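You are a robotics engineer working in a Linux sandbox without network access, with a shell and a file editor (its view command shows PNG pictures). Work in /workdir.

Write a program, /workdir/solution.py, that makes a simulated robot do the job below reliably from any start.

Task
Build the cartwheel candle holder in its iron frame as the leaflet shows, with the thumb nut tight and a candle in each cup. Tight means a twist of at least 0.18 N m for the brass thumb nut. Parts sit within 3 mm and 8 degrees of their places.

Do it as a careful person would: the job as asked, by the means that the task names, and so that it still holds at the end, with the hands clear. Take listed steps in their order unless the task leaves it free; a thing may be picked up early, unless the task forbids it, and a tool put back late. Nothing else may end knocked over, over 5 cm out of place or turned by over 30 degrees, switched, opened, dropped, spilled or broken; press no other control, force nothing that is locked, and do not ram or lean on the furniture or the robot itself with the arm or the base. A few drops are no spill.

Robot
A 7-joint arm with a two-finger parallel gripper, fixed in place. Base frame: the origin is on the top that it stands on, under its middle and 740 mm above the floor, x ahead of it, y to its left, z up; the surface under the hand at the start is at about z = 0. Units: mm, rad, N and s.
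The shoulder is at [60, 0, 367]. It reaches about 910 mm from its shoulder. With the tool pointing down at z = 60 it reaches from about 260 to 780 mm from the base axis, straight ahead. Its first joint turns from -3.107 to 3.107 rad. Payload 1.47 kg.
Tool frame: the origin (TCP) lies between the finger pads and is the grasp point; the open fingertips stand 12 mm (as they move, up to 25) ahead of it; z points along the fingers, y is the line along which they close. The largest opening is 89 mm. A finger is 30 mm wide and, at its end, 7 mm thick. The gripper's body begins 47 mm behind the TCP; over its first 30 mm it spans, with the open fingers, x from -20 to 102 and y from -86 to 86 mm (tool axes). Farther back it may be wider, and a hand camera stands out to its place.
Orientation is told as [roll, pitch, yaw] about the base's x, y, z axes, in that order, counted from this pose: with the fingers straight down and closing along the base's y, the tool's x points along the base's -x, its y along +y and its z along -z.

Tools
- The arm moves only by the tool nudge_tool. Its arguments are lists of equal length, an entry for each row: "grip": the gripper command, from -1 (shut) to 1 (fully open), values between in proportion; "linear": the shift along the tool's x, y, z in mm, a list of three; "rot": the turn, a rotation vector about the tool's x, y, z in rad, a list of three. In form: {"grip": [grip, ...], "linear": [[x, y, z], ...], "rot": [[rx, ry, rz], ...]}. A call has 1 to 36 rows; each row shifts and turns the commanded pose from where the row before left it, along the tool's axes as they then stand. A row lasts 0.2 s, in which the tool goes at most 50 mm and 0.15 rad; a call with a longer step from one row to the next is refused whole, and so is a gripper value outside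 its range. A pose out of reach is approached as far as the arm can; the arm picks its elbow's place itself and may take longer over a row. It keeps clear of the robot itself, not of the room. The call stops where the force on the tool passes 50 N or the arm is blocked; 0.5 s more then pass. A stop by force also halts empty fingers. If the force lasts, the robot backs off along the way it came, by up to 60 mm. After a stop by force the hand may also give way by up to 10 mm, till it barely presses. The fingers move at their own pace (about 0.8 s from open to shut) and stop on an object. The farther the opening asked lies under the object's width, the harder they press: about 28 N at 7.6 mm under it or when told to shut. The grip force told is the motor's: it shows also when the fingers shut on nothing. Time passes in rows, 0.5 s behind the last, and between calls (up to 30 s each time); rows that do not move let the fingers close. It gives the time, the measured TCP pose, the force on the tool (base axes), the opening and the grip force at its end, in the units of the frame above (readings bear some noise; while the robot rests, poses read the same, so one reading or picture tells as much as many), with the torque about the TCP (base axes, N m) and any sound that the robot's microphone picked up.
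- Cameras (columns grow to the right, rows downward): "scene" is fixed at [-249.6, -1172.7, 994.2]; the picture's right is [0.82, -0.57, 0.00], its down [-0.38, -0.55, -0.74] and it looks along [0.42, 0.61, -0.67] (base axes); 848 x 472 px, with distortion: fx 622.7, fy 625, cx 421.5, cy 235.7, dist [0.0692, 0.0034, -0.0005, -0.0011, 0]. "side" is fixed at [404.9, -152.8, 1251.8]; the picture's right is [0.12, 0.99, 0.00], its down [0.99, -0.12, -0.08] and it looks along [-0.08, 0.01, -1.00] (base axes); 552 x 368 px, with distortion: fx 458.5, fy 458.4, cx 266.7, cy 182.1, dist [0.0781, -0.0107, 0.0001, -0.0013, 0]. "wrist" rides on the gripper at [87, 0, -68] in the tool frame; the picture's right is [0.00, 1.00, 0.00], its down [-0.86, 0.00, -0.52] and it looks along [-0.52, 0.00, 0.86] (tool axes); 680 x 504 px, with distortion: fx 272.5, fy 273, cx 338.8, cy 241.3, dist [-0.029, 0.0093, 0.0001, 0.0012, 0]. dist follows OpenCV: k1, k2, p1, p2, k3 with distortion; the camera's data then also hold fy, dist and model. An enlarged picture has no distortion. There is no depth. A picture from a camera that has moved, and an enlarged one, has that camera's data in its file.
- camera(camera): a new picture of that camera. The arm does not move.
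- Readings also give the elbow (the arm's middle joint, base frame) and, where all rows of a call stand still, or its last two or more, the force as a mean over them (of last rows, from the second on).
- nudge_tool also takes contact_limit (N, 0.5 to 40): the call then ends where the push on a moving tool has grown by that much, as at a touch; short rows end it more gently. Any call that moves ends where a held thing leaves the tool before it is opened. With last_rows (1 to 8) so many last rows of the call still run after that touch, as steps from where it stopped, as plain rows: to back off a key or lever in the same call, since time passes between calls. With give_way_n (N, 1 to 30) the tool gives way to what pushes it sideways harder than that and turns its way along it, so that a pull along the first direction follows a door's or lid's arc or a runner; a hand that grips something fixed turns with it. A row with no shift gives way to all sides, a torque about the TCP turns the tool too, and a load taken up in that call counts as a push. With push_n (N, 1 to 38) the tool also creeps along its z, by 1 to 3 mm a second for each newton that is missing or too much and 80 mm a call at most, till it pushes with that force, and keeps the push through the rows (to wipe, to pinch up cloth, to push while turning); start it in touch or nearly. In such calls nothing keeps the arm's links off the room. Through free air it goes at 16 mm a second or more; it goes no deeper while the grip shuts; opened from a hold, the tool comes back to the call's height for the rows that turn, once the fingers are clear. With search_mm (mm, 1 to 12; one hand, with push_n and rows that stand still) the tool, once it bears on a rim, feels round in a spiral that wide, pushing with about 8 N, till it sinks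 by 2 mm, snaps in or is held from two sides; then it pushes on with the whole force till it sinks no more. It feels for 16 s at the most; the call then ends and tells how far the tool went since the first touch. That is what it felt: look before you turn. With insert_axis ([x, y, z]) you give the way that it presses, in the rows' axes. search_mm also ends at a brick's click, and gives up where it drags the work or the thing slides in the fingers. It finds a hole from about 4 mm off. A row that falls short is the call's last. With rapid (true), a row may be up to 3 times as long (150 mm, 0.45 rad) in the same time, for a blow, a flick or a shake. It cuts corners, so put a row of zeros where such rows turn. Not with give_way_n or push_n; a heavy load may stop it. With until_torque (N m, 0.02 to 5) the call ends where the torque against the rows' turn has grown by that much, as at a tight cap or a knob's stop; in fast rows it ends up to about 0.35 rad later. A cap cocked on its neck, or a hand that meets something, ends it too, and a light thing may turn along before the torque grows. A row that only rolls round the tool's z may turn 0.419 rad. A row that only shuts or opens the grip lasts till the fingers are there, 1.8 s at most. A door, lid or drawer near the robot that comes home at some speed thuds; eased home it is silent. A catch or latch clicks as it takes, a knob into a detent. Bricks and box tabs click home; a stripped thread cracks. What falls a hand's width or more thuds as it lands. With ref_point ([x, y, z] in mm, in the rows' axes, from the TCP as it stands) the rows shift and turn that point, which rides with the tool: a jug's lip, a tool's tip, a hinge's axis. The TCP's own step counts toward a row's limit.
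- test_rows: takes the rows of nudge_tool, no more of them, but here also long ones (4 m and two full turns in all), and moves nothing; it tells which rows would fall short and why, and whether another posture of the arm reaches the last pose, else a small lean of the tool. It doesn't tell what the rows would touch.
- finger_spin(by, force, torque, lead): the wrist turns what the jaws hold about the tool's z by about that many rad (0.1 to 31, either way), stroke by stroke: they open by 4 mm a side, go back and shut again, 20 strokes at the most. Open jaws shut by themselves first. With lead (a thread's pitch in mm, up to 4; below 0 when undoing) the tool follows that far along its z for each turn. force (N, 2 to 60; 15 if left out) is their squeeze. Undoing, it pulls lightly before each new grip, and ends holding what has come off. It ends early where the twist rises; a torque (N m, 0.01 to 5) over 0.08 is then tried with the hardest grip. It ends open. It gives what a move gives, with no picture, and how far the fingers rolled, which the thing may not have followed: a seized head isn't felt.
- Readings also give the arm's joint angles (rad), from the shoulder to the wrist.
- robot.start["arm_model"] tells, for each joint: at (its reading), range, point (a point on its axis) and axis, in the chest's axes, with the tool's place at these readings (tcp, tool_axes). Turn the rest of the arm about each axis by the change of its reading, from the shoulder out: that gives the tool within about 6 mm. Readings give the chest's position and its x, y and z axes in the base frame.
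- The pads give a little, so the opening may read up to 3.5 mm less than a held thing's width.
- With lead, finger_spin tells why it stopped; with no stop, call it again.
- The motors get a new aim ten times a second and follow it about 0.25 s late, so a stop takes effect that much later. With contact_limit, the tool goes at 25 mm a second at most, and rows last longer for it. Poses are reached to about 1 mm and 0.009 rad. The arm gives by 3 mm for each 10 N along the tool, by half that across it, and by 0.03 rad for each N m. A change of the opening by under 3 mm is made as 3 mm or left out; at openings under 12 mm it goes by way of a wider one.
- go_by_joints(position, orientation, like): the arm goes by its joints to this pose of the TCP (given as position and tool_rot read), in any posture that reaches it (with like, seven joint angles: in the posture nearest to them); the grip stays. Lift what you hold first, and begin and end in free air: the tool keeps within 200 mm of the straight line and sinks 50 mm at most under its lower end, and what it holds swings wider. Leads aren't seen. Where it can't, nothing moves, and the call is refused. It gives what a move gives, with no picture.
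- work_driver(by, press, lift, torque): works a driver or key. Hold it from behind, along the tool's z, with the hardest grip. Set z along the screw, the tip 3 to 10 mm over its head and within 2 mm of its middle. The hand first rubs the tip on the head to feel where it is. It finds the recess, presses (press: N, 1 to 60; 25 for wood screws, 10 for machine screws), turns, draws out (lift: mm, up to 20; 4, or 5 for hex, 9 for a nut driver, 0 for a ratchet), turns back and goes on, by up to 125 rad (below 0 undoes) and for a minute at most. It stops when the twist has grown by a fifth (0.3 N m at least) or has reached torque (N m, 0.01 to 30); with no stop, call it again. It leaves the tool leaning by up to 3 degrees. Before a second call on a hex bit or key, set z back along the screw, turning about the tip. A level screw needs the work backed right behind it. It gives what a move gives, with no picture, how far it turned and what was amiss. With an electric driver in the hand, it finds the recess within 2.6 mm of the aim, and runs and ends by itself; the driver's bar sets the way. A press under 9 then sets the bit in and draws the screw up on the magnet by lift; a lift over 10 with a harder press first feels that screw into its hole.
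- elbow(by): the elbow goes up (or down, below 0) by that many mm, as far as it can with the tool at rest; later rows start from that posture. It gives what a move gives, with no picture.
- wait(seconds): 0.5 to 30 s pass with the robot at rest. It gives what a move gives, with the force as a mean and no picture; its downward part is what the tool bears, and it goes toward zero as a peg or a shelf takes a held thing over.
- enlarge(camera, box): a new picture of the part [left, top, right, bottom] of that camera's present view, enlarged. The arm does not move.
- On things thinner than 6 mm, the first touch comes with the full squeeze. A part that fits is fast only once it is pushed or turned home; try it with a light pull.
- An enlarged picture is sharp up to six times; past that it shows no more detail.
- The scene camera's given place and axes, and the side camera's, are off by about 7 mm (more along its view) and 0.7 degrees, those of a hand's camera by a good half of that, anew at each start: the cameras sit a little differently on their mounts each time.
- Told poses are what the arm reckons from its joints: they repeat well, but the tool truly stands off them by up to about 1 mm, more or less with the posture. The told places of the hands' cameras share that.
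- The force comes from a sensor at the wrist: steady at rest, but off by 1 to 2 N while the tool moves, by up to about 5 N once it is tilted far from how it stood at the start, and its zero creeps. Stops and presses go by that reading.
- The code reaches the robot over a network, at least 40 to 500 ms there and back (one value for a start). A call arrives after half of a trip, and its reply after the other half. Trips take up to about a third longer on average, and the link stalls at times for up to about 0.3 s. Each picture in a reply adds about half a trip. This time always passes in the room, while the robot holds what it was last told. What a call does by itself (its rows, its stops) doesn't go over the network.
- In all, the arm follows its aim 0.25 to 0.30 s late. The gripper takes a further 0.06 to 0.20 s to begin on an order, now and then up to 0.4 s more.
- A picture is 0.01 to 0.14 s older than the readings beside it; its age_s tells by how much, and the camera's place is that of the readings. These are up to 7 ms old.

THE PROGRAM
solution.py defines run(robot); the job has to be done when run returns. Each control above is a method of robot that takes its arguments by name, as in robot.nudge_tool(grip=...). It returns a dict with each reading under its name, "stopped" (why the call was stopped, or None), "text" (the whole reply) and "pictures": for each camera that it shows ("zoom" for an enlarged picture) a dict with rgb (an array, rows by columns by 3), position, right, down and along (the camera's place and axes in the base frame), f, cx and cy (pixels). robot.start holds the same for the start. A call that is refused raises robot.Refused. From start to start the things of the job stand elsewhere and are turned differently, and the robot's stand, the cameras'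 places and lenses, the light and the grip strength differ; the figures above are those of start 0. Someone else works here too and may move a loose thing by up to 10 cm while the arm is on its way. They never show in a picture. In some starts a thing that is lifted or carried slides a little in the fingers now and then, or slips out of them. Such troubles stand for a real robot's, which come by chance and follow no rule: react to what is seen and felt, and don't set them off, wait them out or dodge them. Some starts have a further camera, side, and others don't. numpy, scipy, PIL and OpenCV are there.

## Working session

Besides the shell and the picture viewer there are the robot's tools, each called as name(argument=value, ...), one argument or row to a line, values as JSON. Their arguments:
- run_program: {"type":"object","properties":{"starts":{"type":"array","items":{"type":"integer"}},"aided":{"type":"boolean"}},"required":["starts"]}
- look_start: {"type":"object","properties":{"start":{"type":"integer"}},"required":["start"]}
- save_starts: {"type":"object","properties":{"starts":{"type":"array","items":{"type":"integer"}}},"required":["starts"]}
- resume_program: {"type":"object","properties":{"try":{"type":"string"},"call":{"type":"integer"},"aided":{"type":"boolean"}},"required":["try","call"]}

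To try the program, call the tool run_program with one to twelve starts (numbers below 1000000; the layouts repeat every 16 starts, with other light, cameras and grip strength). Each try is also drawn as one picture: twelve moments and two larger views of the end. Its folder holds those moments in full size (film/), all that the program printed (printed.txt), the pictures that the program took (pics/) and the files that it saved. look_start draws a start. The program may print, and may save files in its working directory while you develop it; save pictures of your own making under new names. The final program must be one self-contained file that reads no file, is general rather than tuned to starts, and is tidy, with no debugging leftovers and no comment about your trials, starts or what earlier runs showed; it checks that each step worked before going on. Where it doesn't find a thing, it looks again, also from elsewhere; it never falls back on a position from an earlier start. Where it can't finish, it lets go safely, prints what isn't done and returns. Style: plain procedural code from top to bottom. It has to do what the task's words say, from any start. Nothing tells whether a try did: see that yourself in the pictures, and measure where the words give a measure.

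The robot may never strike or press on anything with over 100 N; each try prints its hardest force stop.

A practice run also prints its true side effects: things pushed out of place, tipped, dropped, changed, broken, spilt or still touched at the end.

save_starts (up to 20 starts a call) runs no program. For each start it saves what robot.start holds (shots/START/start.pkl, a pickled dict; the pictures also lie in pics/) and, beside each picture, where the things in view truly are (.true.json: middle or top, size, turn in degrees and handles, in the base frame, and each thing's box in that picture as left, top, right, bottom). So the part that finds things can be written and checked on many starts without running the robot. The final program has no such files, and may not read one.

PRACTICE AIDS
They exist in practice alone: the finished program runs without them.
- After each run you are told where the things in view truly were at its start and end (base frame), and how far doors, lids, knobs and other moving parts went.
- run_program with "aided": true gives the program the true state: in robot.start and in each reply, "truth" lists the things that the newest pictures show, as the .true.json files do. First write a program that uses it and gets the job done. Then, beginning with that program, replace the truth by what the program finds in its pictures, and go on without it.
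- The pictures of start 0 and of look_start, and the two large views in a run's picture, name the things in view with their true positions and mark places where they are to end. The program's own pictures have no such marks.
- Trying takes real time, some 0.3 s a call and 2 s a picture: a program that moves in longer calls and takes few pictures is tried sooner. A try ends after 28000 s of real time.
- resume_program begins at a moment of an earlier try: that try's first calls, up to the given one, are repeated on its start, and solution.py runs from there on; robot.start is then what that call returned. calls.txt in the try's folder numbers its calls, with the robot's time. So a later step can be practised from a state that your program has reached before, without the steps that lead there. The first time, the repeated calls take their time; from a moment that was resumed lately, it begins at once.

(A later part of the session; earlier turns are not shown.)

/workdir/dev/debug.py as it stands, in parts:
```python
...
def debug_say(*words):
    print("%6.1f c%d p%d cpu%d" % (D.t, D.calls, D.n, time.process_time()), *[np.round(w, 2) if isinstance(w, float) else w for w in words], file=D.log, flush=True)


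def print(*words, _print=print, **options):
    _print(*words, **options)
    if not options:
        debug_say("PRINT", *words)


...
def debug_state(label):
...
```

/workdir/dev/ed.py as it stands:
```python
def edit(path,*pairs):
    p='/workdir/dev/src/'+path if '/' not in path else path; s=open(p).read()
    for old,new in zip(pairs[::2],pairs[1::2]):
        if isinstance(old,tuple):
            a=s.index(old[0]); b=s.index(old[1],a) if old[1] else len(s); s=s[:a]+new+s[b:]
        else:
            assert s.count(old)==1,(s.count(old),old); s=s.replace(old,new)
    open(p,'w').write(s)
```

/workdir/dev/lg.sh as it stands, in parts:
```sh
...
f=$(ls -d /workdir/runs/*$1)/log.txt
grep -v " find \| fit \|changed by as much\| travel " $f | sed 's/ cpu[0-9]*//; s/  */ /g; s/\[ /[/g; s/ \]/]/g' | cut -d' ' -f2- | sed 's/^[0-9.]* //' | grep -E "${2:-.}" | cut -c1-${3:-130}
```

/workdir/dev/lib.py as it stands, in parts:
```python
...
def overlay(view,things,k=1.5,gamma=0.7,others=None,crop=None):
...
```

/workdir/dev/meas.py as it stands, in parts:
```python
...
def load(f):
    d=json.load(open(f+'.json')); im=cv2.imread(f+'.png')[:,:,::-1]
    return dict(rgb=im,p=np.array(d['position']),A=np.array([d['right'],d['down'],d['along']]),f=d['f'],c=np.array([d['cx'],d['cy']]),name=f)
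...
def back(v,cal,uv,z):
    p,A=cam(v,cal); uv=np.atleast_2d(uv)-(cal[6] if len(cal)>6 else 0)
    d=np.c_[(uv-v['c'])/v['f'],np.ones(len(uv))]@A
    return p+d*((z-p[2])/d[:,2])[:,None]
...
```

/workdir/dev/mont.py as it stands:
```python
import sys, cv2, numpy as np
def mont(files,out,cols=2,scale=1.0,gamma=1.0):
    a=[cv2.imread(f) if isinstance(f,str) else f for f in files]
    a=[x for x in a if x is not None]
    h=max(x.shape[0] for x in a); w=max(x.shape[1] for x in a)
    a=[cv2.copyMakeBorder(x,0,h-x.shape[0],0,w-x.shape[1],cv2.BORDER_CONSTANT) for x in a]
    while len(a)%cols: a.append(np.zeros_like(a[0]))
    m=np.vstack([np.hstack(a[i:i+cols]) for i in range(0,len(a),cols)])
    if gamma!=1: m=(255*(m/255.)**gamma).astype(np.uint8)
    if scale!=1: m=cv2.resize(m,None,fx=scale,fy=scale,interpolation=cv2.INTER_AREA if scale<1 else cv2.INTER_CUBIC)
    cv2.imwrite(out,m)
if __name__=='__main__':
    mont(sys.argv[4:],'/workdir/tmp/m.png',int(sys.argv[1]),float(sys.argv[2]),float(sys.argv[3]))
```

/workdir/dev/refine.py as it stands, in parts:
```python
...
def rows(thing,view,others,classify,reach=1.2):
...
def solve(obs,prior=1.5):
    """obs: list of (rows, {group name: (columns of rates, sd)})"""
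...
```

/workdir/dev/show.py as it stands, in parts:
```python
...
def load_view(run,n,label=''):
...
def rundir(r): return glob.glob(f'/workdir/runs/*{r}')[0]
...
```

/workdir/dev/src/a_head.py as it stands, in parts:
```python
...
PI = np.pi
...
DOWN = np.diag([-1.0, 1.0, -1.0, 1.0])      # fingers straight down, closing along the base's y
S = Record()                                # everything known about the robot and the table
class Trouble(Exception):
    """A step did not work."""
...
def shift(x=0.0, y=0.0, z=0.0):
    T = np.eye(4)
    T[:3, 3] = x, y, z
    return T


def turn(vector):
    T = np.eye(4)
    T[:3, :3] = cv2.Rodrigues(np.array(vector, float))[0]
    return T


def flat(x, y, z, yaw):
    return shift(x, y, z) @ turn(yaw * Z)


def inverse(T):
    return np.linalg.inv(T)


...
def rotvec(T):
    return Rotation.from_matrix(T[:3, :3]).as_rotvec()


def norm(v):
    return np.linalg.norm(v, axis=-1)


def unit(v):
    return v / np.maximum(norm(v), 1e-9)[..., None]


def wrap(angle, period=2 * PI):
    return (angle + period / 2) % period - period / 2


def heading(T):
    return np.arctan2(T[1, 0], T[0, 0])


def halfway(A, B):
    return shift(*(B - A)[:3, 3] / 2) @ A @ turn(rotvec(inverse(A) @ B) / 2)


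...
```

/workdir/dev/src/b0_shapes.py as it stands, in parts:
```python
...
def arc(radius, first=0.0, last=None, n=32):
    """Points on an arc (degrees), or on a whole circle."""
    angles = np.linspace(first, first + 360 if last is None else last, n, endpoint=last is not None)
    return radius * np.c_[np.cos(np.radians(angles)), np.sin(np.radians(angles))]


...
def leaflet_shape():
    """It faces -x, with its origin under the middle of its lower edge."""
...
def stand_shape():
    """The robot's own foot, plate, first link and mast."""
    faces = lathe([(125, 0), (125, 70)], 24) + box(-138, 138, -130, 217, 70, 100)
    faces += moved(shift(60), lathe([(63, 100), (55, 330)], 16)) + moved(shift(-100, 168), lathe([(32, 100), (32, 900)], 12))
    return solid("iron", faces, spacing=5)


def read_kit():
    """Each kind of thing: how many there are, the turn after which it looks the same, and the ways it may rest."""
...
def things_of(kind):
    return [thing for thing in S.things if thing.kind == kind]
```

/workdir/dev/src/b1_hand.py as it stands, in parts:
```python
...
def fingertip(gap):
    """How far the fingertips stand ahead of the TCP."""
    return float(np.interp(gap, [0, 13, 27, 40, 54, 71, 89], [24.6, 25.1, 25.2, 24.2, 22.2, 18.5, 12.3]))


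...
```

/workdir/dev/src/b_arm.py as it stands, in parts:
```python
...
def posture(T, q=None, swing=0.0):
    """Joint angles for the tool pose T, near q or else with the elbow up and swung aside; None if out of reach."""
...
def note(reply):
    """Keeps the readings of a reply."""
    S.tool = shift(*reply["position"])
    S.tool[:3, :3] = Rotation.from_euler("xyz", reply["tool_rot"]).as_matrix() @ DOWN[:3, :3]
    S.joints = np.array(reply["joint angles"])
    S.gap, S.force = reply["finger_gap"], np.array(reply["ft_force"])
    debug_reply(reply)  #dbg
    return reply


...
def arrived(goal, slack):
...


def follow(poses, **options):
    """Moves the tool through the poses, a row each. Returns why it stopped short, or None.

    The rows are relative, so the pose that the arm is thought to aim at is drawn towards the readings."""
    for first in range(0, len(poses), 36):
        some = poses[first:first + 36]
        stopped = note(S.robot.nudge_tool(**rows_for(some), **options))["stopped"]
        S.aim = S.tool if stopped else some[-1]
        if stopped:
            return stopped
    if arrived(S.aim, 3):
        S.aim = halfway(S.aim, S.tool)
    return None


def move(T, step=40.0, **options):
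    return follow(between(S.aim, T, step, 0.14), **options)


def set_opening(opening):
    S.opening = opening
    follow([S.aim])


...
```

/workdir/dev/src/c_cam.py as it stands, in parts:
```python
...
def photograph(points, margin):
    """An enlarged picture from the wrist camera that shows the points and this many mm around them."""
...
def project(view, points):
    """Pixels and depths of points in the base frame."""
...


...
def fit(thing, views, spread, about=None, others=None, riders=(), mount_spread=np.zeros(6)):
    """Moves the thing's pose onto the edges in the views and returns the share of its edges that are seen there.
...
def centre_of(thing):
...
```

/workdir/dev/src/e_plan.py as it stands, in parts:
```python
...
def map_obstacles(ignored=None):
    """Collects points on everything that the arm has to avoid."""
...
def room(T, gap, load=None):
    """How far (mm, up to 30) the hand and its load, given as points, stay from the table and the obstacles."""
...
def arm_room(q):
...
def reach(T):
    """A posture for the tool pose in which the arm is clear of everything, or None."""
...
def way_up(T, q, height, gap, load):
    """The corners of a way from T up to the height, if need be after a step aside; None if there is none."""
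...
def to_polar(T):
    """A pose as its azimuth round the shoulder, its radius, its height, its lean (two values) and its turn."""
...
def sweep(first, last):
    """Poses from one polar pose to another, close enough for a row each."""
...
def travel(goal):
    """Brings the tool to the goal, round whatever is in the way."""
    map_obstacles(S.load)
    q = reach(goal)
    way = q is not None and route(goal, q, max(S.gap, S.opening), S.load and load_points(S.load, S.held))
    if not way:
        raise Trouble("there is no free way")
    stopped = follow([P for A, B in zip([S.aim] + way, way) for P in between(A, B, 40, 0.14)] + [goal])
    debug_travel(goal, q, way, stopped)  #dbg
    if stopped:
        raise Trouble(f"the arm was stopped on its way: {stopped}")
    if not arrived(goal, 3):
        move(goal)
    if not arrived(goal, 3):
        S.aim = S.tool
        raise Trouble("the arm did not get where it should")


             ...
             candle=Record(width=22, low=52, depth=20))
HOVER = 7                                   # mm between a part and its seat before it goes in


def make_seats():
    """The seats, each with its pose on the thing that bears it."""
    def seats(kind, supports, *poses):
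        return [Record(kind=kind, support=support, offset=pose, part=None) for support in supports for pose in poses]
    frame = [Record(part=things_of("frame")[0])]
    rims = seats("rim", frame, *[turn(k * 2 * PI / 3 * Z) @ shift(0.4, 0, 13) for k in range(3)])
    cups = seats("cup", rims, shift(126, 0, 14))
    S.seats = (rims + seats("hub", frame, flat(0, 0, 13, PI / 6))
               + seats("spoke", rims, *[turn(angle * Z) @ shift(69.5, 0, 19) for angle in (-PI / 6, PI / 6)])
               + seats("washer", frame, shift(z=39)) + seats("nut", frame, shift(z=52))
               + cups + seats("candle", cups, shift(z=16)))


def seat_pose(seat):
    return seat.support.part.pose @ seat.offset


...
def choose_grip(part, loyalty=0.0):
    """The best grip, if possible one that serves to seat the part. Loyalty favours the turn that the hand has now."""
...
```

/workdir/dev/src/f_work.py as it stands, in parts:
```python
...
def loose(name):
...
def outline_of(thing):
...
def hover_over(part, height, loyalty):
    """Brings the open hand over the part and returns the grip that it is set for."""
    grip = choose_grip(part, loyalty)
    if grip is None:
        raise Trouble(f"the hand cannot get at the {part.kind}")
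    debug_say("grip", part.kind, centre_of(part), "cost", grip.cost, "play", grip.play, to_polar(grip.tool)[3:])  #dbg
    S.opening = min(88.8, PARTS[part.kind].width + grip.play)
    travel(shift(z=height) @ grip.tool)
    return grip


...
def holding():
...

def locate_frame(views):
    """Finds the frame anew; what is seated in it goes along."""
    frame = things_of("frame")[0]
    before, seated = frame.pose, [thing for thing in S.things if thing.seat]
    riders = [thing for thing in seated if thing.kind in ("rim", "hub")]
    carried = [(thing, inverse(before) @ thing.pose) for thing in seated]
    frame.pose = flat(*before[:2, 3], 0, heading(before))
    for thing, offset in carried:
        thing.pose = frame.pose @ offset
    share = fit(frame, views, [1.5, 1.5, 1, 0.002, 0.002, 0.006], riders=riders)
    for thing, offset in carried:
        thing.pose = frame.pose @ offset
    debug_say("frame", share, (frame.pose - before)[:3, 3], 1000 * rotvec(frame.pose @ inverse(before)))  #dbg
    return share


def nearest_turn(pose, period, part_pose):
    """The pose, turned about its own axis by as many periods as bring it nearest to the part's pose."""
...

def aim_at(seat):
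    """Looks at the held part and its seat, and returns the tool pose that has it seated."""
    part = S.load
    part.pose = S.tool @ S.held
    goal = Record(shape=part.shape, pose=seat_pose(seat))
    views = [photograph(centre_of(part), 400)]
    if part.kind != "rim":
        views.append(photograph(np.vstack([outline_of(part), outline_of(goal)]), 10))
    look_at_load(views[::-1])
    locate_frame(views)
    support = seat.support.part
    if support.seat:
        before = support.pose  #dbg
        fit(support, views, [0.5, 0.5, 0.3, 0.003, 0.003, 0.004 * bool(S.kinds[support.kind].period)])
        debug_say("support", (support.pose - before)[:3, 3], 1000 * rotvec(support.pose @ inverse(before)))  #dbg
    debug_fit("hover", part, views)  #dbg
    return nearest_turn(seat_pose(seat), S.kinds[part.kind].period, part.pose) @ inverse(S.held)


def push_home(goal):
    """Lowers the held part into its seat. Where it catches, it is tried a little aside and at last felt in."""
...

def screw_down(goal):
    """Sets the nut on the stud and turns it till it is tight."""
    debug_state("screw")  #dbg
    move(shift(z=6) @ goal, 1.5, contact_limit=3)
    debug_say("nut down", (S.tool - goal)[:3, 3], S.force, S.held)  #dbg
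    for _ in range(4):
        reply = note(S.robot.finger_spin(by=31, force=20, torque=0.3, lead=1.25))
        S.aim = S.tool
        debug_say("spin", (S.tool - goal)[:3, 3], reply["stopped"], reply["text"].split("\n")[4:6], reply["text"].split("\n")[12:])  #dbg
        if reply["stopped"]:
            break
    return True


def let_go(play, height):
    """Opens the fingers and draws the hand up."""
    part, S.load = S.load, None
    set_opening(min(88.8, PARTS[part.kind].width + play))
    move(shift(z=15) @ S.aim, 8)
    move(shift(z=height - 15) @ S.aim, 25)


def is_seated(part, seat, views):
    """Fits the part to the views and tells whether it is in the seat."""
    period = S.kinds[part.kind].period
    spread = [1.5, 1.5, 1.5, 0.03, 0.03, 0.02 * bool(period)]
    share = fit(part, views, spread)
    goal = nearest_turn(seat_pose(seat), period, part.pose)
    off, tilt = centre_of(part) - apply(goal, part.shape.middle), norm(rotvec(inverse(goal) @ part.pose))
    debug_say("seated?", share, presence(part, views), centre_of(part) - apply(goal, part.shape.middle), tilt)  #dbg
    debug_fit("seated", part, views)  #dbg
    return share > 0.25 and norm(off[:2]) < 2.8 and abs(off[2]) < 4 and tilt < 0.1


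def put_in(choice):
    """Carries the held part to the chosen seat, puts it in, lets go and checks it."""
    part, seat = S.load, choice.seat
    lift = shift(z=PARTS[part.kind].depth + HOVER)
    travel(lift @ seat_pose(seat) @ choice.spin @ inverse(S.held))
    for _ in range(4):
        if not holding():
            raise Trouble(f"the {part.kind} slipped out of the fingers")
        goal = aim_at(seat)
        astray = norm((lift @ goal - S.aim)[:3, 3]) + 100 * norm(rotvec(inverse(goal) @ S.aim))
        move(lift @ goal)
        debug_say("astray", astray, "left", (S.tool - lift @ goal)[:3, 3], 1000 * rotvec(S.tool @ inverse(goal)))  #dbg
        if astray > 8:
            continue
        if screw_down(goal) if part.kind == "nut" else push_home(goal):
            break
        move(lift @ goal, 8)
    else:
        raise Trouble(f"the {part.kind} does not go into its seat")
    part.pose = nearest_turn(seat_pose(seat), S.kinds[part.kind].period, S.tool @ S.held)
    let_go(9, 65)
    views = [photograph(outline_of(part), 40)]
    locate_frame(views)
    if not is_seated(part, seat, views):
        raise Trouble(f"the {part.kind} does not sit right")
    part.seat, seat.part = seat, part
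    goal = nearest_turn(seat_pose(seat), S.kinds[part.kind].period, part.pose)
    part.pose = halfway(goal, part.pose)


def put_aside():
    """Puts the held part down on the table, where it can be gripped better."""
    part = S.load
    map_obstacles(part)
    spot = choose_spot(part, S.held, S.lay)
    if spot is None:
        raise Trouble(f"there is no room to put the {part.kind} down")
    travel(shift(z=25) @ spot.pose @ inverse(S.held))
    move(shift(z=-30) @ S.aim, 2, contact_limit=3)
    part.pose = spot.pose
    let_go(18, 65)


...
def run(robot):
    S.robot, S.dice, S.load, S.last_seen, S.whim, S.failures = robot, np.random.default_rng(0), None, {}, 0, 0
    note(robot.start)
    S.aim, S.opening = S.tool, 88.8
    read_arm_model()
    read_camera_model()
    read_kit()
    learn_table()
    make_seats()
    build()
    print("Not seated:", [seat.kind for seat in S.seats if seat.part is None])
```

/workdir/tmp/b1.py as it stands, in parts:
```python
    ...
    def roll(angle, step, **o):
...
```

```bash
cd /workdir && export OMP_NUM_THREADS=1 OPENBLAS_NUM_THREADS=1 && cat > tmp/t9.py <<'E'
exec(open('/workdir/dev/refine.py').read())
import re
def cl_hub(q):
    r=np.hypot(q[0],q[1]); a=np.arctan2(q[1],q[0]); k=np.round(a/(PI/3)); e=np.array([np.cos(k*PI/3),np.sin(k*PI/3),0]); t=np.cross(Z,e); u,v=q@e,q@t
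    out=[]
    if r>27.6: out.append(('R z%d'%(round(q[2]/13) if abs(q[2]/13-round(q[2]/13))<.01 else 9),np.r_[q[:2]/r,0]))
    if r<10: out.append(('hex',np.r_[q[:2]/r,0]))
    if r>12 and abs(abs(v)-6.35)<.05: out.append(('slot half',np.sign(v)*t))
    if abs(u-15)<.05 and r>12: out.append(('slot end',e))
    for z in (0,13,26):
        if abs(q[2]-z)<.01: out.append(('z%d'%z,Z))
    return out
def cl_rim(q):
    r=np.hypot(q[0],q[1]); out=[]; a=np.arctan2(q[1],q[0]); s=np.sign(a); e=np.array([np.cos(PI/6),s*np.sin(PI/6),0]); t=np.cross(Z,e); u,v=q@e,q@t
    E=np.array([np.cos(PI/3),s*np.sin(PI/3),0]); T=np.cross(Z,E)*s
    if r>139.6: out.append(('Rout',np.r_[q[:2]/r,0]))
    if r<112.1: out.append(('Rin',np.r_[q[:2]/r,0]))
    if abs(abs(v)-6.35)<.05: out.append(('slot half',np.sign(v)*t))
    if abs(u-126)<.05 and abs(v)<6.4: out.append(('slot end',e))
    if abs(q@T+4.35)<.05: out.append(('end',T))
    d=q[:2]-[126,0]
    if norm(d)<4.5: out+= [('hole r',np.r_[unit(d),0]),('hole x',X)]
    for z in (0,13,26):
        if abs(q[2]-z)<.01: out.append(('z%d'%z,Z))
    return out
for kind,cl in (('hub',cl_hub),('rim',cl_rim)):
    obs=[]; ims=[]
    for r in ('018_start0','018_start1','018_start2','018_start3'):
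        run=rundir(r)
        for f in sorted(glob.glob(run+'/f*_near_%s.pkl'%kind)+glob.glob(run+'/f*_seated_%s.pkl'%kind)):
            n=int(f.split('/')[-1][1:4]); v=load_view(run,n)
            t=min(things_of(kind),key=lambda t:norm(project(v,centre_of(t))[0]-[340,252]))
            t.pose=flat(*t.pose[:2,3],13*('seated' in f),heading(t.pose)); fit(t,[v],[1,1,0,0,0,.01])
            o=rows(t,v,[x for x in S.things if x is not t],cl,1.0)
            if o: obs.append((o,{(r,n):(range(6),[1,1,.5,.003,.003,.01])}))
            if kind=='hub' and r in('018_start0','018_start3'): ims.append(overlay(v,[t],k=.9,others=S.things))
    res=solve(obs,.7); print(kind,len(obs),'; '.join(n+' %.2f(%.2f)'%res[n] for n in sorted(k for k in res if isinstance(k,str))))
    print(' z', [round(res[k][0],1) for k in res if not isinstance(k,str) and k[1]==2])
    if ims: mont(ims[:4],'tmp/m.png',2)
E
python3 tmp/t9.py
```

```text
hub 10 R z0 -0.51(0.04); R z1 -0.26(0.05); R z2 -0.32(0.03); R z9 -0.46(0.03); hex -0.17(0.02); slot end -0.12(0.02); slot half -0.10(0.01); z0 1.67(0.25); z13 2.26(0.18); z26 1.95(0.18)
 z [np.float64(0.3), np.float64(0.7), np.float64(-0.0), np.float64(0.3), np.float64(0.3), np.float64(0.3), np.float64(0.3), np.float64(1.3), np.float64(-0.1), np.float64(-0.2)]
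rim 24 Rin 0.09(0.12); Rout 0.33(0.15); end -0.29(0.04); hole r 0.12(0.02); hole x 0.04(0.14); slot end -0.02(0.14); slot half 0.01(0.01); z0 0.53(0.20); z13 0.13(0.18); z26 0.26(0.16)
 z [np.float64(0.4), np.float64(0.6), np.float64(0.4), np.float64(0.3), np.float64(0.4), np.float64(0.6), np.float64(-0.4), np.float64(-0.1), np.float64(-0.3), np.float64(-0.3), np.float64(-0.6), np.float64(-0.4), np.float64(-0.2), np.float64(0.1), np.float64(-0.1), np.float64(0.2), np.float64(0.1), np.float64(0.0), np.float64(-0.1), np.float64(0.0), np.float64(-0.1), np.float64(0.1), np.float64(-0.2), np.float64(0.1)]
```

View /workdir/tmp/m.png

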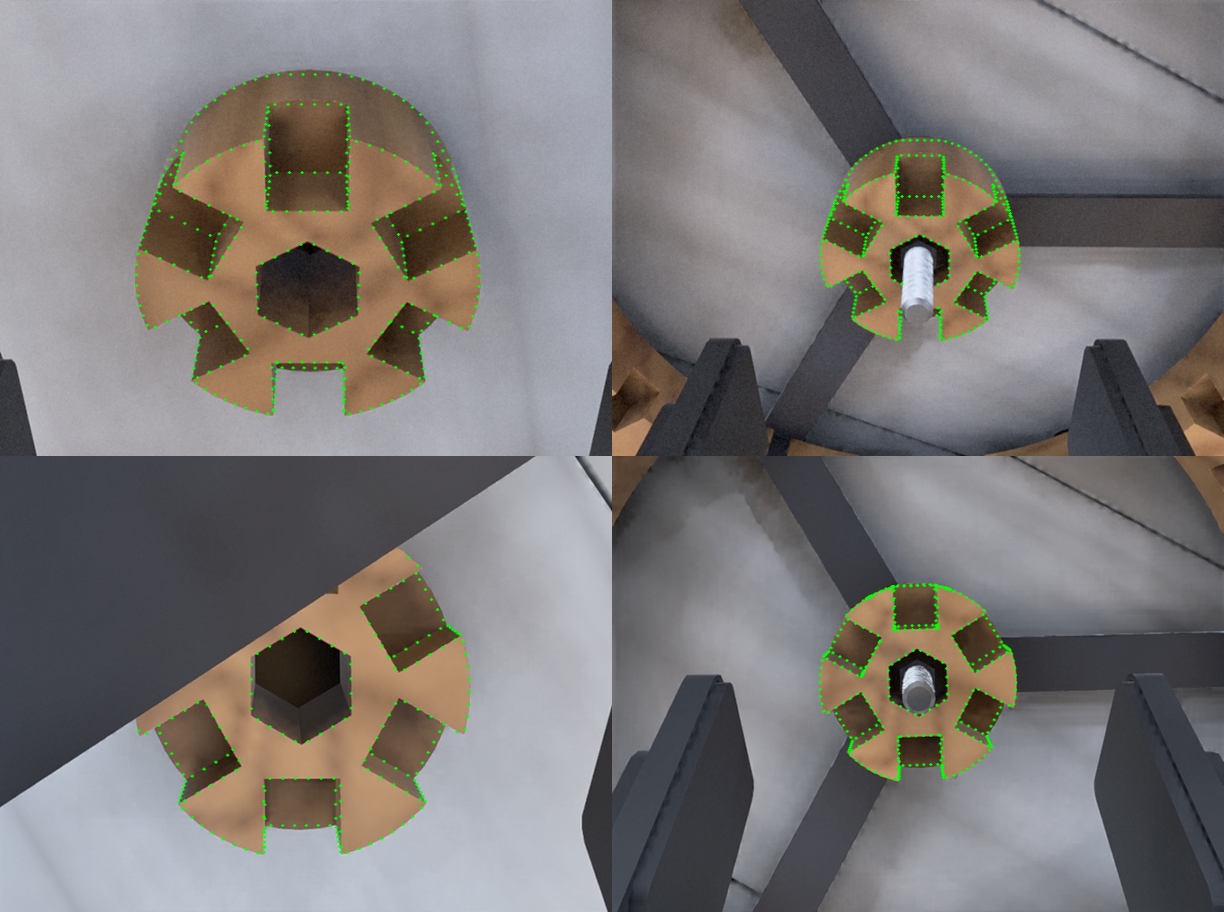

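```bash
cd /workdir && grep -n -B6 -A3 "no free way" runs/018_start1/log.txt | grep -v " find " | sed 's/ cpu[0-9]*//; s/  */ /g; s/\[ /[/g; s/ \]/]/g' | cut -c1-220; ls runs/018_start1 | grep "^s00" | tr '\n' ' '; sed -n 1,30p tmp/t5.py; cat dev/lib.py dev/nodebug.py | head -70
```

```text
59- 158.8 c53 p20 rest [1.21 -0.84 -1.49] [-20.61 -26.93 2.01]
60- 162.3 c57 p21 frame 0.7 [0.27 -0.38 0.7] [-0.04 -0.59 1.6]
61- 162.3 c57 p21 seated? 0.94 0.81 [0.14 0.57 0.4] 0.0
62- 162.3 c57 p21 fit seated rim [374.45 -202.73 26.39] yaw -0.01 score 0.89 p 21
63- 167.3 c58 p21 travel 18 to [446.28 -230.57 500.] off [1.72 0.77 0.3] 0.01 q [-0.54 -0.07 -0. 1.62 -0. 1.59 -0.] is [-1.93 -0.24 1.22 1.61 0.22 1.61 -0.18]
64- 170.6 c60 p21 grip rim [299.4 5.1 13.] cost 1.7 play 18 [0.01 -0.2 -3.08]
65: 170.6 c60 p21 PRINT Trying again, because there is no free way.
66- 173.3 c61 p21 grip rim [299.4 5.1 13.] cost 1.7 play 18 [0.01 -0.2 -3.08]
67: 173.3 c61 p21 PRINT Trying again, because there is no free way.
68- 175.7 c62 p21 grip rim [250.17 81.97 13.] cost 2.06 play 18 [0.08 0.18 -0.4]
69- 183.0 c63 p21 travel 22 to [234.41 106.67 147.13] off [0.29 0.23 0.07] 0.01 q [0.5 -0.4 -0. 3. 0.1 0.73 0.27] is [0.07 -0.45 0.52 2.99 0.41 0.78 0.05]
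70- 183.0 c64 p22 fit far0 rim [250.17 81.97 13.] yaw 1.57 score 0.78 p 22
s0028_rim.pkl s0034_rim.pkl s0056_rim.pkl s0060_rim.pkl s0061_rim.pkl s0090_rim.pkl exec(open('/workdir/dev/lib.py').read())
import time
offline(0)
for s in map(int,sys.argv[1:]):
    read_kit(); S.whim=0; S.dice=np.random.default_rng(0); S.load=None
    for k,p in pickle.load(open(f'tmp/things{s}.pkl','rb'))[1:]:
        S.things.append(Record(kind=k,shape=leaflet_shape(),pose=p,seat=None) if k=='leaflet' else make_thing(k,p))
    make_seats(); S.aim=flat(400,0,400,PI)@DOWN; S.joints=posture(S.aim); out=[]; t00=time.time()
    for k in PARTS:
        for part in sorted(things_of(k),key=lambda t:-norm(centre_of(t)[:2]-S.shoulder[:2])):
            t=time.time(); g=choose_grip(part)
            if g is None: out.append(f'{k} NOGRIP {centre_of(part).round()} {time.time()-t:.0f}s'); seat=[x for x in S.seats if x.kind==k and x.part is None][0]; sp=np.eye(4)
            else:
                T,play,held=g.tool,g.play,g.held; q=reach(T)
                o=choose_seat(part,held); seat,sp=o.seat,o.spin; P=seat_pose(seat)@sp@inverse(held)
                H=shift(z=PARTS[k].depth+HOVER)@P; q2=reach(H)
                S.aim=shift(z=20)@T; S.joints=q
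                way=route(H,q2,PARTS[k].width,load_points(part,held))
                lean=np.arccos(-T[2,2].clip(-1,1)); off=apply(inverse(part.pose),apply(T,15*Z))
                txt=f'{k} lean{lean:.1f} play{play} off{off[:2].round()} q3 {q[2]:.1f} {q2[2]:.1f} '+('NOWAY' if way is None else 'h%d'%max(p[2,3] for p in way))+f' {time.time()-t:.0f}s'
                if lean>.1 or play!=18 or way is None or abs(q[2])>.4 or abs(q2[2])>.4 or time.time()-t>3 or (k=='rim' and abs(off[1])>5) or max(p[2,3] for p in way)>260: out.append(txt)
            seat.part=part; part.seat=seat; part.pose=seat_pose(seat)@sp
    print('START',s,round(time.time()-t00),'s'); print('\n'.join('    '+o for o in out))
import glob,pickle,sys,json
for _f in sorted(glob.glob('/workdir/dev/src/*.py')): exec(compile(open(_f).read(),_f,'exec'))
np.set_printoptions(precision=2,suppress=True,linewidth=160)
def offline(start=0):
    S.robot=Record(start=pickle.load(open(f'/workdir/shots/{start}/start.pkl','rb')))
    read_arm_model()
M0=np.eye(4); _a=np.arcsin(.5184); M0[:3,:3]=np.array([[0,1,0],[-np.cos(_a),0,-np.sin(_a)],[-np.sin(_a),0,np.cos(_a)]]).T; M0[:3,3]=86.5,0,-67
def load_survey(s,told=False):
    f=glob.glob(f'/workdir/runs/00[89]_start{s}/views.pkl')[0]
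    V=pickle.load(open(f,'rb'))
    S.mount=inverse(V[10]['tool'])@V[10]['told']
    return [make_view(v['rgb'],v['f'],v['centre'],v['told']@inverse(S.mount) if told else v['tool'],v['gap']) for v in V]
def load_json(f,gap=88.8):
    d=json.load(open(f+'.json')); im=np.ascontiguousarray(cv2.imread(f+'.png')[:,:,::-1])
    T=shift(*d['position']); T[:3,:3]=Rotation.from_matrix(np.array([d['right'],d['down'],d['along']]).T).as_matrix()
    return make_view(im,d['f'],(d['cx'],d['cy']),T@inverse(M0),gap)
def overlay(view,things,k=1.5,gamma=0.7,others=None,crop=None):
    im=(255*(view.rgb[:,:,::-1]/255.)**gamma).astype(np.uint8); im=cv2.resize(im,None,fx=k,fy=k,interpolation=cv2.INTER_CUBIC)
    allp=[]
    for t in things:
        P,_,_,_=visible_edges(t,view,[o for o in (things if others is None else others) if o is not t])
        px=(project(view,P)[0]+.5)*k-.5; allp.append(px)
        for u in px: cv2.circle(im,(int(round(u[0]*16)),int(round(u[1]*16))),14,(0,255,0),-1,cv2.LINE_AA,4)
    if crop:
        a=np.vstack(allp); lo=np.maximum(a.min(0)-crop,0).astype(int); hi=(a.max(0)+crop).astype(int); im=im[lo[1]:hi[1],lo[0]:hi[0]]
    return im
sys.path.insert(0,'/workdir/dev')
from mont import mont
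def truth(s):
    out=[]
    for c in ('side','scene'):
        try: out+= [t for t in json.load(open(f'/workdir/shots/{s%16}/pics/000_{c}.true.json'))['things'] if not any(t['centre']==o['centre'] for o in out)]
        except FileNotFoundError: pass
    return out
SURVEYS=[13,17,18,19,20,22,23,24,25,26,28,30,31]
def truth_things(s,shapes):
    out=[]
    for t in truth(s):
        n=t['name']; c=t['centre']; y=np.radians(t['yaw'])
        k=[k for k in ('frame','rim','hub','spoke','cup','beeswax') if k in n][0]; k={'beeswax':'candle'}.get(k,k)
        T=flat(c[0],c[1],t['foot_top_z'][0],y)
        if k=='rim': T=T@shift(-100.5)
        if k=='spoke': T=T@shift(z=7.5)
        out.append(Record(kind=k,shape=shapes.get(k),pose=T,tilt=t['tilt']))
    return out
S.white=np.array([.6,.6,.6],np.float32)
def calibrated(s):
    V=load_survey(s,1); S.mount,F=pickle.load(open('/workdir/dev/cals.pkl','rb'))[s]
    return V,F
def rectify(v,T,x0,x1,y0,y1,res=1.):
    g=np.stack(np.meshgrid(np.arange(x0,x1,res),np.arange(y1,y0,-res)),-1); P=apply(T,np.dstack([g,0*g[...,0]]))
    px,d=project(v,P); return sample(v.rgb,px),in_picture(v,px)&(d>0)
def gridded(im,x0,x1,y0,y1,res,step=50):
    im=np.ascontiguousarray(im[:,:,::-1])
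    for x in np.arange(np.ceil(x0/step)*step,x1,step):
        u=int((x-x0)/res); im[:,u]=im[:,u]*.6+np.array([0,100,0]); cv2.putText(im,'%d'%x,(u+2,12),0,.4,(0,255,255))
    for y in np.arange(np.ceil(y0/step)*step+step*(y0%step==0),y1,step):
        u=int((y1-y)/res); im[u]=im[u]*.6+np.array([0,100,0]); cv2.putText(im,'%d'%y,(2,u-2),0,.4,(0,255,255))
    return im
exec(open('/workdir/dev/nodebug.py').read())
def debug_reply(reply): pass
def debug_view(view): pass
def debug_find(thing): S.log.append((thing.kind, centre_of(thing), thing.score, False))
def debug_travel(*a): pass
def debug_say(*a): pass
def debug_fit(*a): pass
def debug_held(*a): pass
def debug_things(*a): pass

def debug_state(label): pass
```

```bash
cd /workdir && export OMP_NUM_THREADS=1 OPENBLAS_NUM_THREADS=1 && cat >> dev/lib.py <<'E'
def load_state(run,call):
    import io
    read_kit(); shapes={n:k.shape for n,k in S.kinds.items()}; shapes.update(stand=stand_shape(),leaflet=leaflet_shape())
    r=pickle.Unpickler(open(glob.glob('/workdir/runs/*%s/s%04d_*.pkl'%(run,call))[0],'rb')); r.persistent_load=shapes.get
    vars(S).update(r.load()[0])
E
cat > tmp/t10.py <<'E'
exec(open('/workdir/dev/lib.py').read())
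load_state('018_start1',60)
part=min(loose('rim'),key=lambda p:norm(centre_of(p)[:2]-[299,5]))
g=choose_grip(part); goal=shift(z=105)@g.tool; map_obstacles(); q=reach(goal); print(q,S.joints,to_polar(S.aim),to_polar(goal))
gap=47
for height in (0, 100, 140, 190, 250, 320, 400):
    out = way_up(S.aim, S.joints, height, gap, None); back = out and way_up(goal, q, height, gap, None)
    print(height,bool(out),bool(back))
    if not back: continue
    first, last = to_polar(out[-1]), to_polar(back[-1])
    last[5] += 2 * PI * np.rint((first[5] - last[5] + S.joints[6] - q[6]) / (2 * PI))
    poses=sweep(first,last); qq=S.joints; 
    print(' room',min(room(T,gap) for T in poses))
    for T in poses:
        q2=posture(T,qq)
        if q2 is None: print(' none',qq,to_polar(T)); break
        qq=q2
    else: print(' end',qq,arm_room(qq))
E
python3 tmp/t10.py
```

```text
None [-0.58 -0.07  0.04  1.62  0.    1.59 -0.  ] [ -0.54 449.79 500.1    0.    -0.     0.  ] [  0.13 218.76 147.13   0.01  -0.2   -3.08]
0 True TrueTraceback (most recent call last):
  File "/workdir/tmp/t10.py", line 11, in <module>
    last[5] += 2 * PI * np.rint((first[5] - last[5] + S.joints[6] - q[6]) / (2 * PI))
                                                                    ~^^^
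TypeError: 'NoneType' object is not subscriptable
```

```bash
cd /workdir && cat > tmp/e1.py <<'E'
exec(open('/workdir/dev/ed.py').read())
edit('b_arm.py',
 'S.gap, S.force = reply["finger_gap"], np.array(reply["ft_force"])\n', 'S.gap, S.twist = reply["finger_gap"], reply["moment"][2]\n    S.force = np.array(reply["ft_force"])  #dbg\n',
 'if arrived(S.aim, 3):', 'if arrived(S.aim, 8):',
 'def set_opening(opening):', '''def roll(angle, **options):
    """Turns the tool about its own axis."""
    steps = np.linspace(0, angle, 2 + int(abs(angle) / 0.4))[1:]
    return follow([S.aim @ turn(step * Z) for step in steps], **options)


def set_opening(opening):''')
edit('e_plan.py',
 '''    if not arrived(goal, 3):
        S.aim = S.tool''', '''    if not arrived(goal, 4.5):
        S.aim = S.tool''',
 ('def make_seats', 'def seat_pose'), '''def make_seats():
    """The seats, each with its pose on the thing that bears it and its height over the table."""
    def seats(kind, supports, *poses):
        return [Record(kind=kind, support=support, offset=pose, height=support.height + pose[2, 3], part=None)
                for support in supports for pose in poses]
    frame = [Record(part=things_of("frame")[0], height=0)]
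    rims = seats("rim", frame, *[turn(k * 2 * PI / 3 * Z) @ shift(0.4, 0, 13) for k in range(3)])
    cups = seats("cup", rims, shift(126, 0, 14))
    S.seats = (rims + seats("hub", frame, flat(0, 0, 13, PI / 6))
               + seats("spoke", rims, *[turn(angle * Z) @ shift(69.5, 0, 19) for angle in (-PI / 6, PI / 6)])
               + seats("washer", frame, shift(z=39)) + seats("nut", frame, shift(z=52))
               + cups + seats("candle", cups, shift(z=16)))


''')
edit('f_work.py',
 '''    travel(shift(z=height) @ grip.tool)
''', '''    poses = [shift(z=up) @ grip.tool for up in np.linspace(height, 45, 4)]
    travel(next((T for T in poses if reach(T) is not None), poses[-1]))
''',
 ('def locate_frame', 'def aim_at'), '''def levelled(pose, z):
    return flat(*pose[:2, 3], z, heading(pose))


def place_frame(pose, before):
    """Sets the frame at this pose, and with it the parts that were seated in it at the pose before."""
    things_of("frame")[0].pose = pose
    for seat in S.seats:
        if seat.part:
            seat.part.pose = pose @ levelled(inverse(before) @ seat.part.pose, seat.height)


def locate_frame(views):
    """Finds the frame's exact place anew and returns the share of its edges that are seen."""
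    frame = things_of("frame")[0]
    place_frame(levelled(frame.pose, 0), frame.pose)
    before, riders = frame.pose, [thing for thing in S.things if thing.seat and thing.kind in ("rim", "hub")]
    poses = [rider.pose for rider in riders]
    share = fit(frame, views, [1.5, 1.5, 0.6, 0.002, 0.002, 0.006], riders=riders)
    for rider, pose in zip(riders, poses):
        rider.pose = pose
    place_frame(frame.pose, before)
    debug_say("frame", share, (frame.pose - before)[:3, 3], 1000 * rotvec(frame.pose @ inverse(before)))  #dbg
    return share


def place_in(seat, pose):
    """The pose that a part has in this seat, turned as near to the given pose as the seat allows."""
    place, period = levelled(seat_pose(seat), seat.height), S.kinds[seat.kind].period
    angle = heading(inverse(place) @ pose)
    return place @ turn((angle - (wrap(angle, period) if period else 0)) * Z)


''',
 'return nearest_turn(seat_pose(seat), S.kinds[part.kind].period, part.pose) @ inverse(S.held)', 'return place_in(seat, part.pose) @ inverse(S.held)',
 ('def screw_down', 'def let_go'), '''def start_nut(goal):
    """Sets the nut on the stud and turns it till a light pull shows that the thread has caught."""
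    debug_state("screw")  #dbg
    for aside in [(0, 0), *arc(1.2, n=4)]:
        move(shift(*aside, 16) @ goal)
        move(shift(*aside, 6) @ goal, 1.5, contact_limit=3)
        debug_say("down", aside, (S.tool - goal)[:3, 3], S.force)  #dbg
        if not holding():
            return False
        roll(1.2)
        if move(shift(z=5) @ S.aim, 1, contact_limit=4):
            return True
    return False


def tighten_nut():
    """Turns the nut down in strokes and returns the twist that it took at the end, with the hand at rest."""
    x, y, _ = (S.tool @ S.held)[:3, 3]
    start = flat(x, y, 57 + fingertip(S.gap), heading(S.tool @ DOWN) + S.joints[6] + 1.7) @ DOWN
    twist = 0
    for stroke in range(24):
        set_opening(38)
        roll(-2 - wrap(heading(inverse(start) @ S.aim) - 2))
        move(start)
        idle = S.twist
        set_opening(0)
        if roll(3.4, until_torque=0.17):
            for _ in range(14):
                roll(0.06)
                twist = max(twist, S.twist - idle)
                debug_say("twist", stroke, S.twist - idle, (S.tool - start)[:3, 3], S.force)  #dbg
                if twist > TIGHT + 0.05:
                    break
        if twist > TIGHT + 0.015:
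            break
    return twist


''',
 ('    period = S.kinds[part.kind].period\n    spread', '    off, tilt'), '''    share = fit(part, views, [1.5, 1.5, 1.2, 0.03, 0.03, 0.02 * bool(S.kinds[part.kind].period)])
    goal = place_in(seat, part.pose)
''',
 'abs(off[2]) < 4 and', 'abs(off[2]) < 4.5 and',
 'if screw_down(goal) if part.kind == "nut" else push_home(goal):', 'if start_nut(goal) if part.kind == "nut" else push_home(goal):',
 ('    part.pose = nearest_turn(seat_pose(seat), S.kinds[part.kind].period, S.tool @ S.held)', 'def put_aside'), '''    part.pose = place_in(seat, S.tool @ S.held)
    if part.kind == "nut":
        S.nut_twist = tighten_nut()
    let_go(9, 65)
    views = [photograph(outline_of(part), 40)]
    locate_frame(views)
    if not is_seated(part, seat, views) and part.kind != "nut":
        raise Trouble(f"the {part.kind} does not sit right")
    part.seat, seat.part = seat, part
    part.pose = halfway(place_in(seat, part.pose), part.pose)


''',
 'print("Not seated:", [seat.kind for seat in S.seats if seat.part is None])', 'print("Not seated:", [seat.kind for seat in S.seats if seat.part is None], S.nut_twist)',
 '    note(robot.start)\n', '    S.nut_twist = 0\n    note(robot.start)\n')
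edit('e_plan.py', 'HOVER = 7  ', 'TIGHT = 0.18                                # N m that the nut has to take\nHOVER = 7  ')
E
python3 tmp/e1.py && sed -i "s/elif w\[4\]=='spin':.*/elif w[4]=='twist': tw='tw%s=%s'%(w[5],w[6]); out=[o for o in out if not o.startswith('tw%s='%w[5])]+[tw]/" dev/sum.sh && grep -n nearest_turn dev/src/*.py dev/debug.py; python3 dev/build.py dev
```

```text
1547 lines
```

run_program(
  starts=[1,4,5,6],
)

```text
start 1: the program ran to its end; ended at 1094 s after 536 calls; force stops 0; side effects: none; picture: runs/024_start1/film.png
truly, at the start (base frame, mm): iron wheel frame middle [274.0, -201.0, 32.0], turned -1.0 degrees; curved rim piece middle [299.0, 5.0, 13.0], turned 92.0 degrees; brass candle cup middle [20.0, -236.0, 18.0], turned -173.0 degrees; beeswax candle middle [380.0, -435.0, 56.0], turned -90.0 degrees; curved rim piece middle [250.0, 81.0, 13.0], turned 90.0 degrees; brass candle cup middle [452.0, -458.0, 18.0], turned 150.0 degrees; beeswax candle middle [380.0, -515.0, 56.0], turned -90.0 degrees; curved rim piece middle [243.0, 194.0, 13.0], turned 104.0 degrees; brass candle cup middle [227.0, -661.0, 18.0], turned 50.0 degrees; beeswax candle middle [380.0, -595.0, 56.0], turned -90.0 degrees; slotted wheel hub middle [465.0, 229.0, 13.0], turned -34.0 degrees; wheel spoke middle [-11.0, -332.0, 8.0], turned 168.0 degrees; wheel spoke middle [375.0, -378.0, 8.0], turned 7.0 degrees; wheel spoke middle [367.0, -732.0, 8.0], turned 101.0 degrees; wheel spoke middle [141.0, -442.0, 8.0], turned 3.0 degrees; wheel spoke middle [246.0, -440.0, 8.0], turned 102.0 degrees
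truly, at the end (base frame, mm): iron wheel frame middle [273.0, -200.0, 32.0], turned -1.0 degrees; curved rim piece middle [372.0, -202.0, 26.0], turned -1.0 degrees; brass candle cup middle [399.0, -203.0, 45.0], turned -100.0 degrees; beeswax candle middle [213.0, -90.0, 94.0], turned -106.0 degrees; curved rim piece middle [225.0, -113.0, 26.0], turned 119.0 degrees; brass candle cup middle [208.0, -309.0, 45.0], turned 118.0 degrees; beeswax candle middle [399.0, -203.0, 94.0], turned -60.0 degrees; curved rim piece middle [221.0, -286.0, 26.0], turned -121.0 degrees; brass candle cup middle [213.0, -90.0, 45.0], turned 90.0 degrees; beeswax candle middle [208.0, -309.0, 94.0], turned -91.0 degrees; slotted wheel hub middle [273.0, -200.0, 26.0], turned 180.0 degrees; wheel spoke middle [213.0, -164.0, 32.0], turned 149.0 degrees; wheel spoke middle [334.0, -166.0, 32.0], turned -152.0 degrees; wheel spoke middle [333.0, -236.0, 32.0], turned 149.0 degrees; wheel spoke middle [274.0, -129.0, 32.0], turned -91.0 degrees; wheel spoke middle [211.0, -235.0, 32.0], turned -151.0 degrees
Trying again, because the arm was stopped on its way: stopped in row 12: the held thing left the tool; the commanded pose is now the measured one.
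Trying again, because the cup is no longer where it was.
Trying again, because there is no free way.
Not seated: [] 0.25

start 4: the program ran to its end; ended at 883 s after 397 calls; force stops 0; side effects: none; picture: runs/024_start4/film.png
truly, at the start (base frame, mm): iron wheel frame middle [344.0, -193.0, 32.0], turned 2.0 degrees; curved rim piece middle [300.0, 14.0, 13.0], turned 90.0 degrees; brass candle cup middle [46.0, -282.0, 18.0], turned -81.0 degrees; beeswax candle middle [425.0, -411.0, 56.0], turned -86.0 degrees; curved rim piece middle [300.0, 82.0, 13.0], turned 90.0 degrees; brass candle cup middle [168.0, -708.0, 18.0], turned 164.0 degrees; beeswax candle middle [431.0, -491.0, 56.0], turned -86.0 degrees; curved rim piece middle [296.0, 186.0, 13.0], turned 96.0 degrees; brass candle cup middle [536.0, -578.0, 18.0], turned 115.0 degrees; beeswax candle middle [436.0, -571.0, 56.0], turned -86.0 degrees; slotted wheel hub middle [283.0, 365.0, 13.0], turned -169.0 degrees; wheel spoke middle [81.0, -414.0, 8.0], turned -120.0 degrees; wheel spoke middle [468.0, -711.0, 8.0], turned 143.0 degrees; wheel spoke middle [218.0, -433.0, 8.0], turned 27.0 degrees; wheel spoke middle [230.0, -538.0, 8.0], turned 0.0 degrees; wheel spoke middle [164.0, -502.0, 8.0], turned -175.0 degrees
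truly, at the end (base frame, mm): iron wheel frame middle [344.0, -193.0, 32.0], turned 2.0 degrees; curved rim piece middle [298.0, -282.0, 26.0], turned -117.0 degrees; brass candle cup middle [46.0, -282.0, 18.0], turned -81.0 degrees; beeswax candle middle [425.0, -411.0, 56.0], turned -86.0 degrees; curved rim piece middle [290.0, -109.0, 26.0], turned 123.0 degrees; brass candle cup middle [168.0, -708.0, 18.0], turned 164.0 degrees; beeswax candle middle [431.0, -491.0, 56.0], turned -86.0 degrees; curved rim piece middle [444.0, -189.0, 26.0], turned 2.0 degrees; brass candle cup middle [536.0, -578.0, 18.0], turned 115.0 degrees; beeswax candle middle [436.0, -571.0, 56.0], turned -86.0 degrees; slotted wheel hub middle [344.0, -193.0, 26.0], turned 61.0 degrees; wheel spoke middle [404.0, -156.0, 32.0], turned 32.0 degrees; wheel spoke middle [407.0, -226.0, 32.0], turned 153.0 degrees; wheel spoke middle [347.0, -263.0, 32.0], turned 93.0 degrees; wheel spoke middle [341.0, -123.0, 32.0], turned -87.0 degrees; wheel spoke middle [285.0, -232.0, 32.0], turned -147.0 degrees
Trying again, because the arm was stopped on its way: stopped in row 20: the held thing left the tool; the commanded pose is now the measured one.
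Trying again, because the arm was stopped on its way: stopped in row 6: the held thing left the tool; the commanded pose is now the measured one.
Trying again, because the nut is no longer where it was.
Trying again, because the nut is no longer where it was.
Trying again, because the nut is no longer where it was.
Trying again, because the nut is no longer where it was.
Trying again, because the nut is no longer where it was.
Trying again, because the nut is no longer where it was.
Trying again, because the nut is no longer where it was.
Trying again, because the nut is no longer where it was.
Trying again, because the nut is no longer where it was.
Trying again, because the nut is no longer where it was.
Trying again, because the nut is no longer where it was.
Not seated: ['nut', 'cup', 'cup', 'cup', 'candle', 'candle', 'candle'] 0

start 5: the program ran to its end; ended at 1748 s after 802 calls; force stops 0; side effects: none; picture: runs/024_start5/film.png
truly, at the start (base frame, mm): iron wheel frame middle [287.0, -193.0, 32.0], turned 3.0 degrees; curved rim piece middle [300.0, 14.0, 13.0], turned 90.0 degrees; brass candle cup middle [362.0, -385.0, 17.0], turned -22.0 degrees; beeswax candle middle [453.0, -424.0, 56.0], turned -85.0 degrees; curved rim piece middle [300.0, 82.0, 13.0], turned 90.0 degrees; brass candle cup middle [404.0, -667.0, 18.0], turned -1.0 degrees; beeswax candle middle [460.0, -503.0, 56.0], turned -85.0 degrees; curved rim piece middle [267.0, 167.0, 13.0], turned 87.0 degrees; brass candle cup middle [221.0, -754.0, 18.0], turned -45.0 degrees; beeswax candle middle [467.0, -583.0, 56.0], turned -85.0 degrees; slotted wheel hub middle [204.0, 274.0, 13.0], turned -104.0 degrees; wheel spoke middle [90.0, -396.0,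 8.0], turned 110.0 degrees; wheel spoke middle [199.0, -435.0, 8.0], turned -9.0 degrees; wheel spoke middle [175.0, -483.0, 8.0], turned 8.0 degrees; wheel spoke middle [266.0, -544.0, 8.0], turned 5.0 degrees; wheel spoke middle [112.0, -691.0, 8.0], turned 122.0 degrees
truly, at the end (base frame, mm): iron wheel frame middle [286.0, -188.0, 32.0], turned 2.0 degrees; curved rim piece middle [233.0, -105.0, 26.0], turned 122.0 degrees; brass candle cup middle [219.0, -83.0, 45.0], turned 30.0 degrees; beeswax candle middle [220.0, -83.0, 94.0], turned -57.0 degrees; curved rim piece middle [240.0, -277.0, 26.0], turned -118.0 degrees; brass candle cup middle [228.0, -301.0, 45.0], turned -1.0 degrees; beeswax candle middle [413.0, -184.0, 94.0], turned -57.0 degrees; curved rim piece middle [385.0, -185.0, 26.0], turned 2.0 degrees; brass candle cup middle [412.0, -184.0, 45.0], turned 2.0 degrees; beeswax candle middle [228.0, -301.0, 94.0], turned -88.0 degrees; slotted wheel hub middle [286.0, -188.0, 26.0], turned 122.0 degrees; wheel spoke middle [224.0, -157.0, 32.0], turned 153.0 degrees; wheel spoke middle [283.0, -118.0, 32.0], turned -87.0 degrees; wheel spoke middle [227.0, -227.0, 32.0], turned 33.0 degrees; wheel spoke middle [346.0, -151.0, 32.0], turned 32.0 degrees; wheel spoke middle [349.0, -221.0, 32.0], turned 152.0 degrees
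Trying again, because the arm was stopped on its way: stopped in row 6: the held thing left the tool; the commanded pose is now the measured one.
Trying again, because the fingers did not close well on the nut.
Trying again, because the fingers did not close well on the nut.
Trying again, because the fingers did not close well on the nut.
Trying again, because the fingers did not close well on the nut.
Trying again, because the nut does not go into its seat.
Trying again, because the nut does not go into its seat.
Trying again, because there is no room to put the nut down.
Not seated: [] 0

start 6: the program ran to its end; ended at 346 s after 103 calls; force stops 0; side effects: none; picture: runs/024_start6/film.png
truly, at the start (base frame, mm): iron wheel frame middle [293.0, 166.0, 32.0], turned 44.0 degrees; curved rim piece middle [132.0, 292.0, 13.0], turned 135.0 degrees; brass candle cup middle [776.0, -21.0, 18.0], turned 139.0 degrees; beeswax candle middle [541.0, 67.0, 56.0], turned -45.0 degrees; curved rim piece middle [84.0, 340.0, 13.0], turned 135.0 degrees; brass candle cup middle [608.0, 120.0, 18.0], turned 90.0 degrees; beeswax candle middle [598.0, 11.0, 56.0], turned -45.0 degrees; curved rim piece middle [36.0, 388.0, 13.0], turned 135.0 degrees; brass candle cup middle [675.0, -252.0, 18.0], turned -74.0 degrees; beeswax candle middle [654.0, -46.0, 56.0], turned -45.0 degrees; slotted wheel hub middle [-221.0, 424.0, 13.0], turned -174.0 degrees; wheel spoke middle [325.0, -214.0, 8.0], turned -90.0 degrees; wheel spoke middle [375.0, -54.0, 8.0], turned -145.0 degrees; wheel spoke middle [426.0, -141.0, 8.0], turned 52.0 degrees; wheel spoke middle [524.0, -101.0, 8.0], turned 134.0 degrees; wheel spoke middle [389.0, -340.0, 8.0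], turned 168.0 degrees
truly, at the end (base frame, mm): iron wheel frame middle [293.0, 167.0, 32.0], turned 44.0 degrees; curved rim piece middle [197.0, 194.0, 26.0], turned 164.0 degrees; brass candle cup middle [776.0, -21.0, 18.0], turned 139.0 degrees; beeswax candle middle [541.0, 67.0, 56.0], turned -45.0 degrees; curved rim piece middle [317.0, 70.0, 26.0], turned -76.0 degrees; brass candle cup middle [608.0, 120.0, 18.0], turned 90.0 degrees; beeswax candle middle [598.0, 11.0, 56.0], turned -45.0 degrees; curved rim piece middle [364.0, 236.0, 26.0], turned 44.0 degrees; brass candle cup middle [675.0, -252.0, 18.0], turned -74.0 degrees; beeswax candle middle [654.0, -46.0, 56.0], turned -45.0 degrees; slotted wheel hub middle [-221.0, 424.0, 13.0], turned -174.0 degrees; wheel spoke middle [325.0, -214.0, 8.0], turned -90.0 degrees; wheel spoke middle [375.0, -54.0, 8.0], turned -145.0 degrees; wheel spoke middle [426.0, -141.0, 8.0], turned 52.0 degrees; wheel spoke middle [524.0, -101.0, 8.0], turned 134.0 degrees; wheel spoke middle [389.0, -340.0, 8.0], turned 168.0 degrees
Trying again, because there is no free way.
Trying again, because there is no free way.
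Trying again, because there is no free way.
Trying again, because there is no free way.
Trying again, because there is no free way.
Trying again, because there is no free way.
Trying again, because there is no free way.
Trying again, because there is no free way.
Trying again, because there is no free way.
Trying again, because there is no free way.
Trying again, because there is no free way.
Trying again, because there is no free way.
Not seated: ['hub', 'spoke', 'spoke', 'spoke', 'spoke', 'spoke', 'spoke', 'washer', 'nut', 'cup', 'cup', 'cup', 'candle', 'candle', 'candle'] 0
```

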